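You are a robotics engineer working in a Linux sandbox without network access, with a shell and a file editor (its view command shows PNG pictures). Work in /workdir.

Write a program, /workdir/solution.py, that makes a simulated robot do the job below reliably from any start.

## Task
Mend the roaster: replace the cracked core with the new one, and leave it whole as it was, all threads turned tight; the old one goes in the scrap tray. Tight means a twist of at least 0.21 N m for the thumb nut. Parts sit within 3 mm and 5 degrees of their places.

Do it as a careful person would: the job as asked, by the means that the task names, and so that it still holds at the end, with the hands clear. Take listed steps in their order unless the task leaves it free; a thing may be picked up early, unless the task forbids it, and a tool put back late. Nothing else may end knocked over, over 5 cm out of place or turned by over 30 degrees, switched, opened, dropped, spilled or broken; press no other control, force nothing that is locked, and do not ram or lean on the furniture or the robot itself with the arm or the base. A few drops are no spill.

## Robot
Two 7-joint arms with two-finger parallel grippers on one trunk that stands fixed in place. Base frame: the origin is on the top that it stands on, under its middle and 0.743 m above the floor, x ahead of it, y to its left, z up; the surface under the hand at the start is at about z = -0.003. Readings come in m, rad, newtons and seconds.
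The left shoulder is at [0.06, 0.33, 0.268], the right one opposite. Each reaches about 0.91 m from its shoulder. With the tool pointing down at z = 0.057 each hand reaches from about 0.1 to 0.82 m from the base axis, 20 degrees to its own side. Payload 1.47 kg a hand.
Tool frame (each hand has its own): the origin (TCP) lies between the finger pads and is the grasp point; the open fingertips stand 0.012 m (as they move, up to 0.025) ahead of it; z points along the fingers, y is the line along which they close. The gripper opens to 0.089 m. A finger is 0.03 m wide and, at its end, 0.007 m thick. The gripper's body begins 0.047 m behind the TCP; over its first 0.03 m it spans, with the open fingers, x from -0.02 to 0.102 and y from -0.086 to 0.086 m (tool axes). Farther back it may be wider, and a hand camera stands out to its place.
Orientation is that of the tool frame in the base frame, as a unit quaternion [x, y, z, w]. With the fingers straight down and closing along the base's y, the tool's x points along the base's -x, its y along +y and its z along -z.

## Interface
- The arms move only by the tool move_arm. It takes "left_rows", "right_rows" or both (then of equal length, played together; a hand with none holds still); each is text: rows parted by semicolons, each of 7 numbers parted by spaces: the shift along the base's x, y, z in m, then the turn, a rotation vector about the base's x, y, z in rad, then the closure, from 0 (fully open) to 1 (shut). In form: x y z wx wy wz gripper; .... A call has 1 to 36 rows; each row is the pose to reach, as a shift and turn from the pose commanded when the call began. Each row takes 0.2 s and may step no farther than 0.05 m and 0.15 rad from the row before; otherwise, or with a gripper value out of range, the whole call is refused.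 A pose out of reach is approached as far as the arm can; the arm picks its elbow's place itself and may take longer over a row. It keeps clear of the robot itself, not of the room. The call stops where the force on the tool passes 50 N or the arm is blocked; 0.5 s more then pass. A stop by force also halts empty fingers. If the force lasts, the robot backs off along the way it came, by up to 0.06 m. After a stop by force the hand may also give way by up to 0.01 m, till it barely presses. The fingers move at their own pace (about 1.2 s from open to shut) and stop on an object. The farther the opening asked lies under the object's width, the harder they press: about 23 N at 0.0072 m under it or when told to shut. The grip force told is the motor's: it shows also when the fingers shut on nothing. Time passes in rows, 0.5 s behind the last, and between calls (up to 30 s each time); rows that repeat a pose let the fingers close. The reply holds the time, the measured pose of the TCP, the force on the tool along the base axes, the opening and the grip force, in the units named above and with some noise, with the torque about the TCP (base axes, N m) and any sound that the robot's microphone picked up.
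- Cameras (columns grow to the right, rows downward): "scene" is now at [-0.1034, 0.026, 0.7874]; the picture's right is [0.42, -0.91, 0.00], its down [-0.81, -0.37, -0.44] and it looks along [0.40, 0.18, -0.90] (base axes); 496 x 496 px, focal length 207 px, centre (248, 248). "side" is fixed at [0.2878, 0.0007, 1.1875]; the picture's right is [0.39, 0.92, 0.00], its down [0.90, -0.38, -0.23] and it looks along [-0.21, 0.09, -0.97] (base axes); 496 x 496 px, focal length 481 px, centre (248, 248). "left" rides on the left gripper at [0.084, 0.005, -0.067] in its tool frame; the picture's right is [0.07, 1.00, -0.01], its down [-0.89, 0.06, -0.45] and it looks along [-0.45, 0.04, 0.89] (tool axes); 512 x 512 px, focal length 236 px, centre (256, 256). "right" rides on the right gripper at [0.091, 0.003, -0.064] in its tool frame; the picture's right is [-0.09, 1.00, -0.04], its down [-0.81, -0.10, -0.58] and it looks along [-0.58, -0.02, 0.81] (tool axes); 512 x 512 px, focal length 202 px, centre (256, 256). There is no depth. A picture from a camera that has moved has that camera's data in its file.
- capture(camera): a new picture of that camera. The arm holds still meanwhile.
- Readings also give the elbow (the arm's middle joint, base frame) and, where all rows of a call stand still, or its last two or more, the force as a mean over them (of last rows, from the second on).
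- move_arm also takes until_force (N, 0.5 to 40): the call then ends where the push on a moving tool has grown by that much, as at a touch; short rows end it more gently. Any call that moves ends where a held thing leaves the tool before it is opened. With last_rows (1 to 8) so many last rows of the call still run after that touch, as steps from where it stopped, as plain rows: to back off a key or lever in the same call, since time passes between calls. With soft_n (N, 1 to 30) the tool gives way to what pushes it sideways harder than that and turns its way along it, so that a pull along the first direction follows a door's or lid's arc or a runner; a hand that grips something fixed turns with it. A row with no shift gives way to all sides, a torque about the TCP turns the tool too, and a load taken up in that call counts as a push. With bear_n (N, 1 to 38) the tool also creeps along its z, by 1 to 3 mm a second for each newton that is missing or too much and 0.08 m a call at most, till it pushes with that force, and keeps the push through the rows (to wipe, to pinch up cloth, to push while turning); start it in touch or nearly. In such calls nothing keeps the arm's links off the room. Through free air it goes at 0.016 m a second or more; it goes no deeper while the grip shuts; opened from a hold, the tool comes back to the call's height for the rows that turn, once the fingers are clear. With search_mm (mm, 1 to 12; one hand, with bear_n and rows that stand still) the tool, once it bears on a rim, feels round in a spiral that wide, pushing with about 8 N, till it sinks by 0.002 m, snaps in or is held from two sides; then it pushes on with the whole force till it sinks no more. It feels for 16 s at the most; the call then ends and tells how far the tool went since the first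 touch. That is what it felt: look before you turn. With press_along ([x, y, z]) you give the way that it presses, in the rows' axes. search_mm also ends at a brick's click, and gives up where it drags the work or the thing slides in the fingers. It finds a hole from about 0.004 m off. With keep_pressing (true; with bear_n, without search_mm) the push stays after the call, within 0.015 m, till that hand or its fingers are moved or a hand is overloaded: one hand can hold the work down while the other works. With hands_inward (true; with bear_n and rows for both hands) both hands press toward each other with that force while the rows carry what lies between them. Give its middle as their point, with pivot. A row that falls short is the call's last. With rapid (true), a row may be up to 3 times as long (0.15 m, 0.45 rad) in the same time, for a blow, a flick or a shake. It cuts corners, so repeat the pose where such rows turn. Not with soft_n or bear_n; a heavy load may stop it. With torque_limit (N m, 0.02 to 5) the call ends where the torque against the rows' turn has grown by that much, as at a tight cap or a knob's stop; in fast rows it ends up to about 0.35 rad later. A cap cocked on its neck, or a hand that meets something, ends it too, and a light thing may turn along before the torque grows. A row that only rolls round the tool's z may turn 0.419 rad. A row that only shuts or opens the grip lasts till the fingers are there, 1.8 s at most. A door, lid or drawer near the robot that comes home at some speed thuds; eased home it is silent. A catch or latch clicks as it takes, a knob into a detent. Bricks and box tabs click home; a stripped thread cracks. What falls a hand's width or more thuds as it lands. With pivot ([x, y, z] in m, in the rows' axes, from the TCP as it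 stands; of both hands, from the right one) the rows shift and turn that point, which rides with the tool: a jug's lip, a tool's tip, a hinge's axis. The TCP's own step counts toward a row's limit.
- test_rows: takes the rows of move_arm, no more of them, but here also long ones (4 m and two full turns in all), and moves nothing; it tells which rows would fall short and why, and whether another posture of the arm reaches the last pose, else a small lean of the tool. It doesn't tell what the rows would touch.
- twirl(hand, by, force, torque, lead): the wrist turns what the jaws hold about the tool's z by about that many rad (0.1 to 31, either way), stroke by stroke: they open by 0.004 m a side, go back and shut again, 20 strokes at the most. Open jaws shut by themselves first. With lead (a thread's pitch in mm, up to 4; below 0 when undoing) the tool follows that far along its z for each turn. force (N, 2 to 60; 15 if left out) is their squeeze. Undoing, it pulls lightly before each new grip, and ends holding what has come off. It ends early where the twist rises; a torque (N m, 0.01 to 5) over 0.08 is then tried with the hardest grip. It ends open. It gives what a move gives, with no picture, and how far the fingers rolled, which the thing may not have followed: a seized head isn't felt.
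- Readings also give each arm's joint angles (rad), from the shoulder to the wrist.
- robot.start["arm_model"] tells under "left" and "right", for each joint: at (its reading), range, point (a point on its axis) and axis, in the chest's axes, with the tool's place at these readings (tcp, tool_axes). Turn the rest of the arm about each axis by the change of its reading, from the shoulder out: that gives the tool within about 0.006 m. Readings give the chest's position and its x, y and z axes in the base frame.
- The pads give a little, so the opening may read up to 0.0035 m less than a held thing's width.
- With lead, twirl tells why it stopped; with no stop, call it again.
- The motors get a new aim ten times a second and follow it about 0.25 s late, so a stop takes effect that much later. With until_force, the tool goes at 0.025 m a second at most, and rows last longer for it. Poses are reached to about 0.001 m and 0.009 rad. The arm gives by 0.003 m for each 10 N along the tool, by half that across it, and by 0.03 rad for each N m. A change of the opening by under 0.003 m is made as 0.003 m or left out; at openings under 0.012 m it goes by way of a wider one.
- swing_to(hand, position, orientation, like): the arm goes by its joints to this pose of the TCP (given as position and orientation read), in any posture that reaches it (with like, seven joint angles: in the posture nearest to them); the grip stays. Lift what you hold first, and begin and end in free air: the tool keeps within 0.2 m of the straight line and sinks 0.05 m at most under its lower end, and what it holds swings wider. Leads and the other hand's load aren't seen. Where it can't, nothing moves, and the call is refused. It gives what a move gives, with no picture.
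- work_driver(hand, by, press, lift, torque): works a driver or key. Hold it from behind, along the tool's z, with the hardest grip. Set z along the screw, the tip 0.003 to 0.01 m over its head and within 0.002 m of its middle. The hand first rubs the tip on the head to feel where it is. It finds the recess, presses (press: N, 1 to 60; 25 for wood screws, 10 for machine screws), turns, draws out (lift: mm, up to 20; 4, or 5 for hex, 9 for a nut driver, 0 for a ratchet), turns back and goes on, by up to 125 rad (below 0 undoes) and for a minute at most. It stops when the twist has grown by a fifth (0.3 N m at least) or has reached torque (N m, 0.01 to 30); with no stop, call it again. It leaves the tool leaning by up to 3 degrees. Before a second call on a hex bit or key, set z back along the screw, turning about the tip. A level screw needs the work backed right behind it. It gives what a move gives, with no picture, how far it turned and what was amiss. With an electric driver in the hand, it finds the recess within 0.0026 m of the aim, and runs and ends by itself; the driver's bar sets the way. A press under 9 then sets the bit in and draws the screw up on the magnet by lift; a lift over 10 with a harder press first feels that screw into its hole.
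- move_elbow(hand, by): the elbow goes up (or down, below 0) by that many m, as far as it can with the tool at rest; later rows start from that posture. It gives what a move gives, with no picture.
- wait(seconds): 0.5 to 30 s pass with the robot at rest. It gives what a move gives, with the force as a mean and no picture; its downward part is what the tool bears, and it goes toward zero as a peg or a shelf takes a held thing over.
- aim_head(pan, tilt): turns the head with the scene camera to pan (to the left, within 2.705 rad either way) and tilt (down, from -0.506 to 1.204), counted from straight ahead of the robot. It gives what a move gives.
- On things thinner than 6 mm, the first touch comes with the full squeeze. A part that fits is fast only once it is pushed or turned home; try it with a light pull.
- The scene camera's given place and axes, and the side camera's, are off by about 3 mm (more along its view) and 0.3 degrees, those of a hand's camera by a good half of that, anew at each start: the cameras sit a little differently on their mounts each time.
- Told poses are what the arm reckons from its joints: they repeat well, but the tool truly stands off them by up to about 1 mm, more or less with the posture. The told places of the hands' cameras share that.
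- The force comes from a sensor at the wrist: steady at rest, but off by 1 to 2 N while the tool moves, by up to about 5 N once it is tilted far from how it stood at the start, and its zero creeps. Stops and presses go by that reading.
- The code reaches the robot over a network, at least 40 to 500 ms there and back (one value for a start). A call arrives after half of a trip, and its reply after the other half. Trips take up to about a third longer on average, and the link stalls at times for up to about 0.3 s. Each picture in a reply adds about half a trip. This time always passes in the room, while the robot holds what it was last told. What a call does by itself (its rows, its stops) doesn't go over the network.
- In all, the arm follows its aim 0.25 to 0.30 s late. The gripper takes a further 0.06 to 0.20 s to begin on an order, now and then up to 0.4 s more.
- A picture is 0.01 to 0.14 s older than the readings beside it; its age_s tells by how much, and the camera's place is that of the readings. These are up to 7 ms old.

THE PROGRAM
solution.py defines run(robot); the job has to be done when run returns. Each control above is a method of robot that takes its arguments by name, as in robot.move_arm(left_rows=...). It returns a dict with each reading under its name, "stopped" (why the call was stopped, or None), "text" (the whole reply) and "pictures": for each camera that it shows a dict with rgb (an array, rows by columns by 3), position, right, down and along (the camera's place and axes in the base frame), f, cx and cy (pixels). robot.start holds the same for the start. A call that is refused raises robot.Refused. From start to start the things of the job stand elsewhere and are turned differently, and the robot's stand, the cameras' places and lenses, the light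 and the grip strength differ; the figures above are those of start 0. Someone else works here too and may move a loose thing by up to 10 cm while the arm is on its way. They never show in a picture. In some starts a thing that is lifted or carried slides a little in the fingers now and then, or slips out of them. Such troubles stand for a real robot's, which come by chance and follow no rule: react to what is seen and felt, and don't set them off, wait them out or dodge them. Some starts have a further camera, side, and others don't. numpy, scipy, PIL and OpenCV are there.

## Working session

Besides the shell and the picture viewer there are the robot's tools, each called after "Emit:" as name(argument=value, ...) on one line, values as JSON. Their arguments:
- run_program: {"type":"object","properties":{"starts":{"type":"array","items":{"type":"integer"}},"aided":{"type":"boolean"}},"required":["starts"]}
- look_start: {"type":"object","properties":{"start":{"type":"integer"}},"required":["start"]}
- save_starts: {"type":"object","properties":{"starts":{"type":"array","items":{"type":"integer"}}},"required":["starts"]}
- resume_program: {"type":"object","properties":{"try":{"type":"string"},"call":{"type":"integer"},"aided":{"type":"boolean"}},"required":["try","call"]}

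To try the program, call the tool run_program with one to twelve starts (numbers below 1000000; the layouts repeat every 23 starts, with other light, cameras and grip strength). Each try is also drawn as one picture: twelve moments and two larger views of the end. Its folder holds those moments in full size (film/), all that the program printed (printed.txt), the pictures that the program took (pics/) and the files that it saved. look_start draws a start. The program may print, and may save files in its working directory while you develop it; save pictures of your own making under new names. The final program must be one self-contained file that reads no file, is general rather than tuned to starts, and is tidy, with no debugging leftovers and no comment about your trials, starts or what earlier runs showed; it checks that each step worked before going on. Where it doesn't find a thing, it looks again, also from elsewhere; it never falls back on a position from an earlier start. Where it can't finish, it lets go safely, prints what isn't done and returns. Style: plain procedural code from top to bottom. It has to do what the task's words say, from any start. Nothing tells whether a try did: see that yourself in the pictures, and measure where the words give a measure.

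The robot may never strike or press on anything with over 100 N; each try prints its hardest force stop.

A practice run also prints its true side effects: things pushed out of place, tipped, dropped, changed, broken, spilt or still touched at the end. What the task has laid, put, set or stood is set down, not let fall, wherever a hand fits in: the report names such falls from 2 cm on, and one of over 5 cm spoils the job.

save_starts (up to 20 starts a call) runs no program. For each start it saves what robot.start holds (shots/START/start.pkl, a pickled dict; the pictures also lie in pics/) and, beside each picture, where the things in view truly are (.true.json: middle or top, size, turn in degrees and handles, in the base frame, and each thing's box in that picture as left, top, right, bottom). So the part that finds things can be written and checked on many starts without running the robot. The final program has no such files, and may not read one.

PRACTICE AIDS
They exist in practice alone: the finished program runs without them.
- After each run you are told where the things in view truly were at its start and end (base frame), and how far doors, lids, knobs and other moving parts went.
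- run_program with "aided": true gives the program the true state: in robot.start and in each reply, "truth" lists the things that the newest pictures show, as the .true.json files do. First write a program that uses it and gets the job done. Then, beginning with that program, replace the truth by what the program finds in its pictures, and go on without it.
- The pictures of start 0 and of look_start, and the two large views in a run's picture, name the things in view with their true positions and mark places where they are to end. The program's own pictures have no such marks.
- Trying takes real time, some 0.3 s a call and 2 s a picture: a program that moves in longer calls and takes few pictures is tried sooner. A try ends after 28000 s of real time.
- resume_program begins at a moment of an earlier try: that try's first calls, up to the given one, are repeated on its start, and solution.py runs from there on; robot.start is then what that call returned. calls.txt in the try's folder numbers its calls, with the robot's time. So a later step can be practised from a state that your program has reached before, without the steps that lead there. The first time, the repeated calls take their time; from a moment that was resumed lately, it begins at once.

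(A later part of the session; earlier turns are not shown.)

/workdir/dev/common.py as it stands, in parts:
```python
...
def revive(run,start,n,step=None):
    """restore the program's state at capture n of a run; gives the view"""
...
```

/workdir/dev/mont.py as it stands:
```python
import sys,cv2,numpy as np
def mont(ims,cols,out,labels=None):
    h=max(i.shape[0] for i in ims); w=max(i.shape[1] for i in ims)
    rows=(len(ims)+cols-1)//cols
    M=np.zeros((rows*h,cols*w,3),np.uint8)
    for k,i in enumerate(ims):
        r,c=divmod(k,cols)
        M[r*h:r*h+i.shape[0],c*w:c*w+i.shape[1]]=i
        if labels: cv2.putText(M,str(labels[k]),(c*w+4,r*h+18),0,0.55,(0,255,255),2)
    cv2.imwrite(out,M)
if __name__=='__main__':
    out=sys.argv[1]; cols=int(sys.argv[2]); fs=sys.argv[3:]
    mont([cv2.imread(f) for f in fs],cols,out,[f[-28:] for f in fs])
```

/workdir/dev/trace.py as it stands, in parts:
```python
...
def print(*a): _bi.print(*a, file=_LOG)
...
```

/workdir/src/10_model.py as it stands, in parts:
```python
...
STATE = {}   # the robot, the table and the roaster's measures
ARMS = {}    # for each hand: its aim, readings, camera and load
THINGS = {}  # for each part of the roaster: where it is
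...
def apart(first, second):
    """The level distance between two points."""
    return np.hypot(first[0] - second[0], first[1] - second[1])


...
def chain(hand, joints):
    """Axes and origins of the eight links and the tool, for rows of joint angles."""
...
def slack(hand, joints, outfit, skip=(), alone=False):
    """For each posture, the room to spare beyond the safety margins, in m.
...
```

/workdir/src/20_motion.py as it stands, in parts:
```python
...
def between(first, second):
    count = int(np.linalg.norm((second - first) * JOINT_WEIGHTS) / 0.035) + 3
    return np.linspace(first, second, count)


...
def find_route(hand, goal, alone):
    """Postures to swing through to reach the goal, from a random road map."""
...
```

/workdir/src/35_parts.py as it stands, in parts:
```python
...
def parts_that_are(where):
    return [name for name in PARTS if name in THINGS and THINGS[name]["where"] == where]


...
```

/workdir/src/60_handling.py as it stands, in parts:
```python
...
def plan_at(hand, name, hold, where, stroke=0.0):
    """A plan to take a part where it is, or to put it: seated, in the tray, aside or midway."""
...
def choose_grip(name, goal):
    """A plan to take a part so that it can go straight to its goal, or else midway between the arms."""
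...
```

View /workdir/pics/m.png

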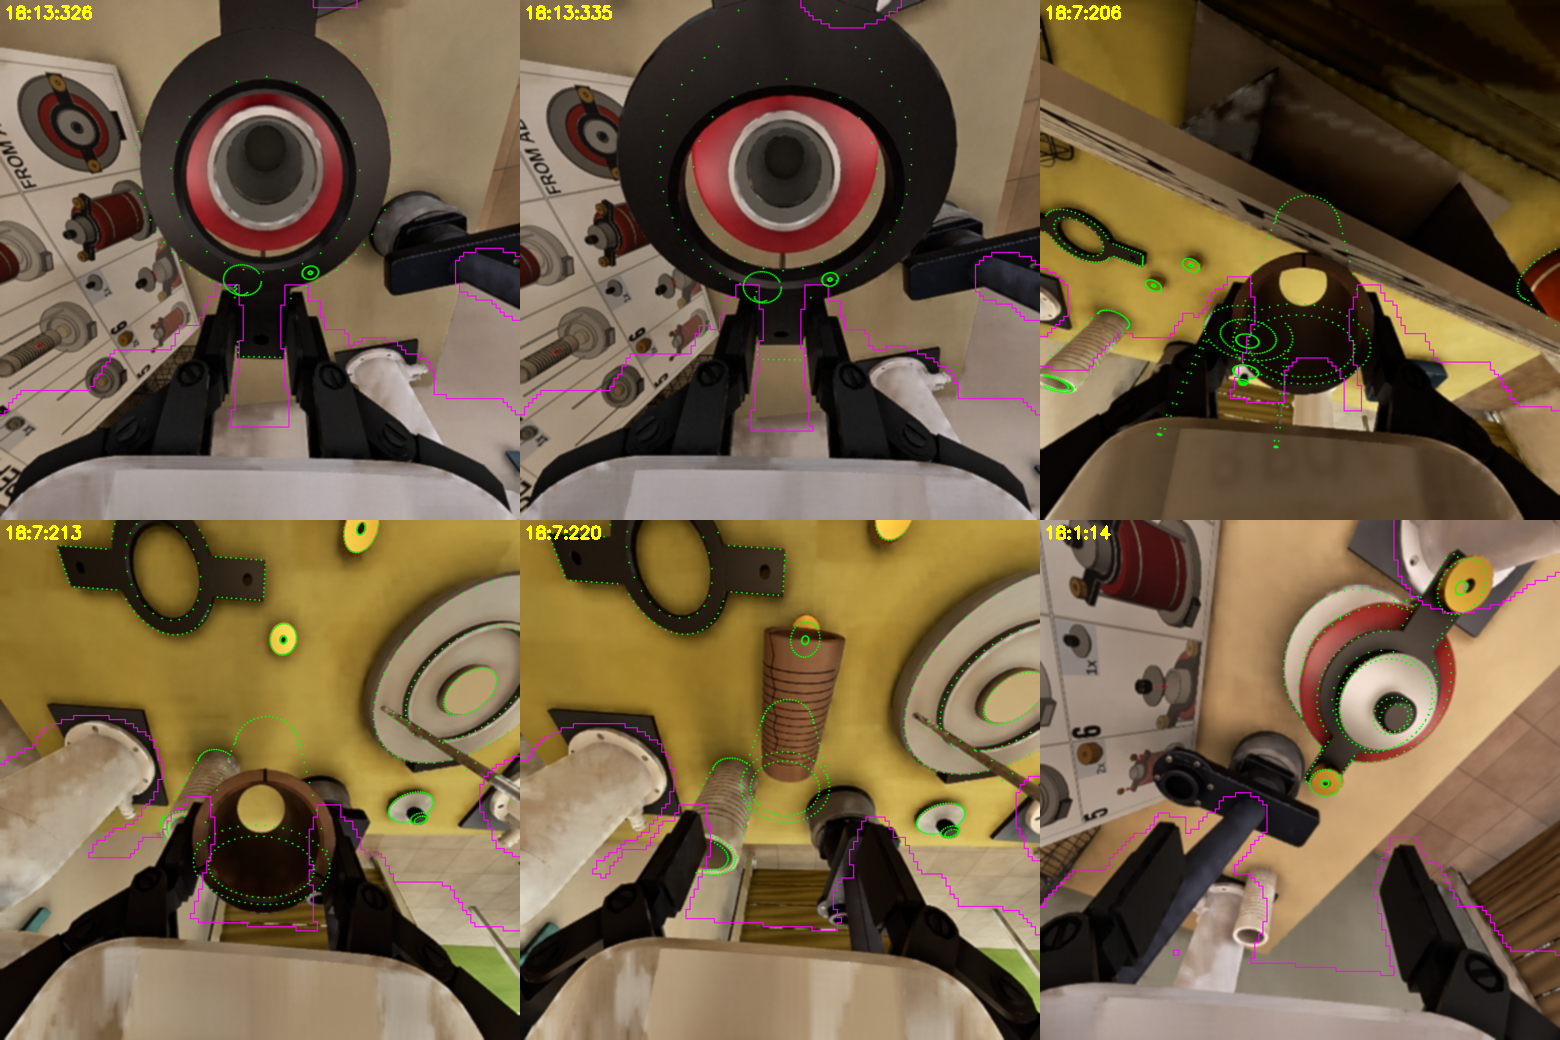

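```bash
cd /workdir && cat > dev/t_route.py <<'E'
exec(open('/workdir/dev/common.py').read())
import collections
why=collections.Counter()
def swing_is_clear(hand, first, second, ends, outfit, alone):
    path = between(first, second)
    axes, origins = chain(hand, path)
    tcp, lean = origins[:, 8], np.arccos(np.clip(-axes[:, 8, 2, 2], -1, 1))
    traded = abs((second - first) @ [1, 0, -1, 0, 0, 0, 0]) * np.mean(np.abs(path[:, 1]) < 0.12)
    steps = 0.003 * np.arange(len(path)) - 0.004
    wanted = np.minimum(0.015, np.minimum(ends[0] + steps, ends[1] + steps[::-1]))
    wanted = np.minimum(wanted, max(min(ends) - 0.002, 0.006))
    r=dict(trade=traded>.4,axis=apart(tcp.T, ARMS[hand]["shoulder"]).min() < 0.11,sink=tcp[:, 2].min() < min(tcp[0, 2], tcp[-1, 2]) - 0.035,
      stray=cdist(tcp, np.linspace(tcp[0], tcp[-1], 12)).min(1).max() > 0.16,lean=lean.max() > max(lean[0], lean[-1]) + (0.2 if parts_that_are(hand) else 0.9),
      hit=not (slack(hand, path, outfit, alone=alone) >= wanted).all())
    why.update([k for k in r if r[k]] or ['ok']); return not any(r.values())
revive(18,0,0,6)
for i in range(4):
    plan,_=choose_grip('new core','seated'); why.clear(); t=time.time()
    r=find_route(plan['hand'],plan['sweep'][0],True)
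    print(ARMS[plan['hand']]['joints'],plan['sweep'][0],r and len(r),why,time.time()-t)
revive(18,17,0,5)
for i in range(4):
    revive(18,17,0,5); STATE['dice']=np.random.default_rng(i)
    plan,_=choose_grip('cracked core','tray'); h=plan['hand']; ARMS[h]['joints']=plan['sweep'][0]; ARMS[h]['gap']=.056
    THINGS['cracked core'].update(where=h,place=plan['hold'][0],axes=plan['hold'][1]) if 'cracked core' in THINGS else 0
    plan=plan_at(h,'cracked core',plan['hold'],'tray');why.clear(); t=time.time()
    r=find_route(plan['hand'],plan['sweep'][0],True)
    print(ARMS[plan['hand']]['joints'],plan['sweep'][0],r and len(r),why,time.time()-t)
E
sed -i "s/    revive(18,17,0,5); STATE/    revive(18,17,0,5); set_pose('cracked core',seat_of('cracked core'),np.eye(3),'seated'); STATE/" dev/t_route.py; python3 dev/t_route.py; grep swing runs/018_start2/log.txt | tail -1;  grep swing runs/018_start17/log.txt | tail -1
```

```text
[ 2.168  0.202 -0.646  1.97   0.148  1.005  2.63 ] [ 0.7348  1.2232 -2.3977  2.7337  0.6908  1.5325  1.7924] None Counter({'hit': 246, 'stray': 155, 'sink': 105, 'ok': 57}) 0.8092870712280273
[ 2.168  0.202 -0.646  1.97   0.148  1.005  2.63 ] [ 0.7511  1.2101 -2.4056  2.7357  0.6802  1.5203  2.1979] None Counter({'hit': 239, 'stray': 171, 'sink': 94, 'ok': 60}) 0.7798407077789307
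[ 2.168  0.202 -0.646  1.97   0.148  1.005  2.63 ] [ 0.7161  1.2385 -2.389   2.7314  0.7027  1.5469  2.1704] None Counter({'hit': 252, 'stray': 161, 'sink': 98, 'ok': 64, 'trade': 1}) 0.7981767654418945
[ 2.168  0.202 -0.646  1.97   0.148  1.005  2.63 ] [ 0.6509  1.2949 -2.3617  2.7231  0.7435  1.5999  2.5116] None Counter({'hit': 240, 'stray': 185, 'sink': 118, 'ok': 66}) 0.8283505439758301
[-2.8486  1.2974 -2.6965  2.5589  0.4428  1.8263  2.8839] [-0.6698 -1.2759 -0.7774  2.7343 -0.7357  1.5741  2.5829] None Counter({'hit': 225, 'lean': 97, 'stray': 87, 'sink': 69, 'ok': 68, 'axis': 8}) 0.8110649585723877
[-2.9039  1.3219 -2.6821  2.5541  0.4637  1.8508 -0.3017] [-0.7013 -1.2486 -0.7637  2.7383 -0.7158  1.5484  0.5946] None Counter({'hit': 223, 'lean': 69, 'ok': 56, 'sink': 43, 'stray': 37, 'trade': 3, 'axis': 2}) 0.7092218399047852
[-2.9035  1.3217 -2.6821  2.5541  0.4636  1.8507  2.8402] [-0.6572 -1.2872 -0.7825  2.7326 -0.7437  1.5848  0.6294] 6 Counter({'hit': 142, 'lean': 73, 'stray': 42, 'ok': 41, 'sink': 40, 'axis': 3, 'trade': 1}) 0.4771301746368408
[-2.7916  1.2732 -2.7131  2.5635  0.4204  1.8025  0.0873] [-0.6154 -1.3254 -0.7983  2.7271 -0.7692  1.6211  0.2697] None Counter({'hit': 241, 'lean': 63, 'ok': 50, 'stray': 45, 'sink': 44, 'axis': 3, 'trade': 1}) 0.7453336715698242
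#151 282.5 swing l [0.1924,-0.2008,0.2361] y1.80 F[0.1,-0.3,0.3] Mz0.01 g0.0436/0 q[0.31,0.64,1.34,1.66,-0.64,1.36,-2.74] dq0.01   
#363 600.5 swing r [0.1129,-0.1571,0.3008] y-1.04 F[0.1,0.2,0.7] Mz-0.01 g0.0888/0 q[-2.81,1.28,-2.71,2.56,0.43,1.81,1.61] dq0.05   
```

```bash
cd /workdir && cat runs/018*/log.txt | grep -o "dq[0-9.]*" | sed 's/dq//' | sort -n | awk '{a[NR]=$1} END{print NR, a[int(NR*.5)], a[int(NR*.8)], a[int(NR*.9)], a[int(NR*.95)], a[NR]}'; head -c 900 runs/018_start13/calls.txt; echo; grep -E "^ *(311|312|329|332) " runs/018_start13/calls.txt | cut -c1-260; grep -E "swing r" runs/018_start13/log.txt | cut -c1-150 | tail -5
```

```text
235 0.02 0.07 0.10 0.15 0.44
1 1.7 s aim_head
2 2.0 s capture
3 8.8 s swing_to
4 10.6 s swing_to
5 12.6 s swing_to
6 14.6 s swing_to
7 14.9 s capture
8 16.6 s move_arm
9 17.0 s capture
10 19.7 s move_arm
11 21.3 s swing_to
12 21.6 s capture
13 22.9 s move_arm
14 23.3 s capture
15 24.8 s move_arm
16 27.0 s move_arm
17 28.7 s move_arm
18 30.3 s move_arm
19 31.8 s move_arm
20 34.4 s swing_to
21 36.1 s swing_to
22 36.4 s capture
23 37.9 s move_arm
24 40.5 s move_arm
25 42.4 s move_arm
26 43.8 s move_arm
27 46.2 s move_arm
28 47.9 s move_arm
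29 48.2 s capture
30 50.3 s move_arm
31 51.6 s swing_to
32 53.3 s swing_to
33 53.6 s capture
34 55.0 s move_arm
35 55.3 s capture
36 56.8 s move_arm
37 59.2 s move_arm
38 60.7 s move_arm
39 64.1 s move_arm
40 65.8 s move_arm
41 69.5 s move_arm
42 69.8 s capture
43 71.7 s move_arm
44 75.1 s move_arm
45 76.5 s move_arm
46 80.0 s move_arm
47 80.3 s capture
48 82.0 s move_arm
49 85.4 s m
311 541.6 s capture
312 544.0 s swing_to
329 575.2 s swing_to
332 581.4 s swing_to
#298 516.8 swing r [-0.1756,-0.3913,0.3061] y2.00 F[0.,-0.5,-3.6] Mz0.0 g0.0607/21 q[2.57,-1.,0.49,2.46,0.41,1.62,0.87] dq0.06   
#299 519.2 swing r [0.1772,-0.1647,0.3773] y0.88 F[-0.4,-0.5,-3.6] Mz0.0 g0.0607/21 q[2.32,-1.25,-0.47,2.24,-0.51,2.05,1.03] dq0.13   
#312 544.0 swing r [0.344,-0.3816,0.3856] y0.28 F[0.,-0.1,0.5] Mz-0.01 g0.0888/0 q[1.68,-1.35,-0.61,2.01,-0.8,2.24,0.67] dq0.44   
#329 575.2 swing r [0.201,-0.1387,0.2598] y0.78 F[0.1,0.,0.2] Mz0.0 g0.0888/0 q[2.02,-1.22,-0.66,2.58,-0.62,1.68,0.9] dq0.01   
#332 581.4 swing r [0.3201,-0.359,0.3673] y0.35 F[-0.2,0.2,0.2] Mz0.0 g0.0888/0 q[1.6,-1.35,-0.6,2.14,-0.73,2.16,0.64] dq0.32   
```

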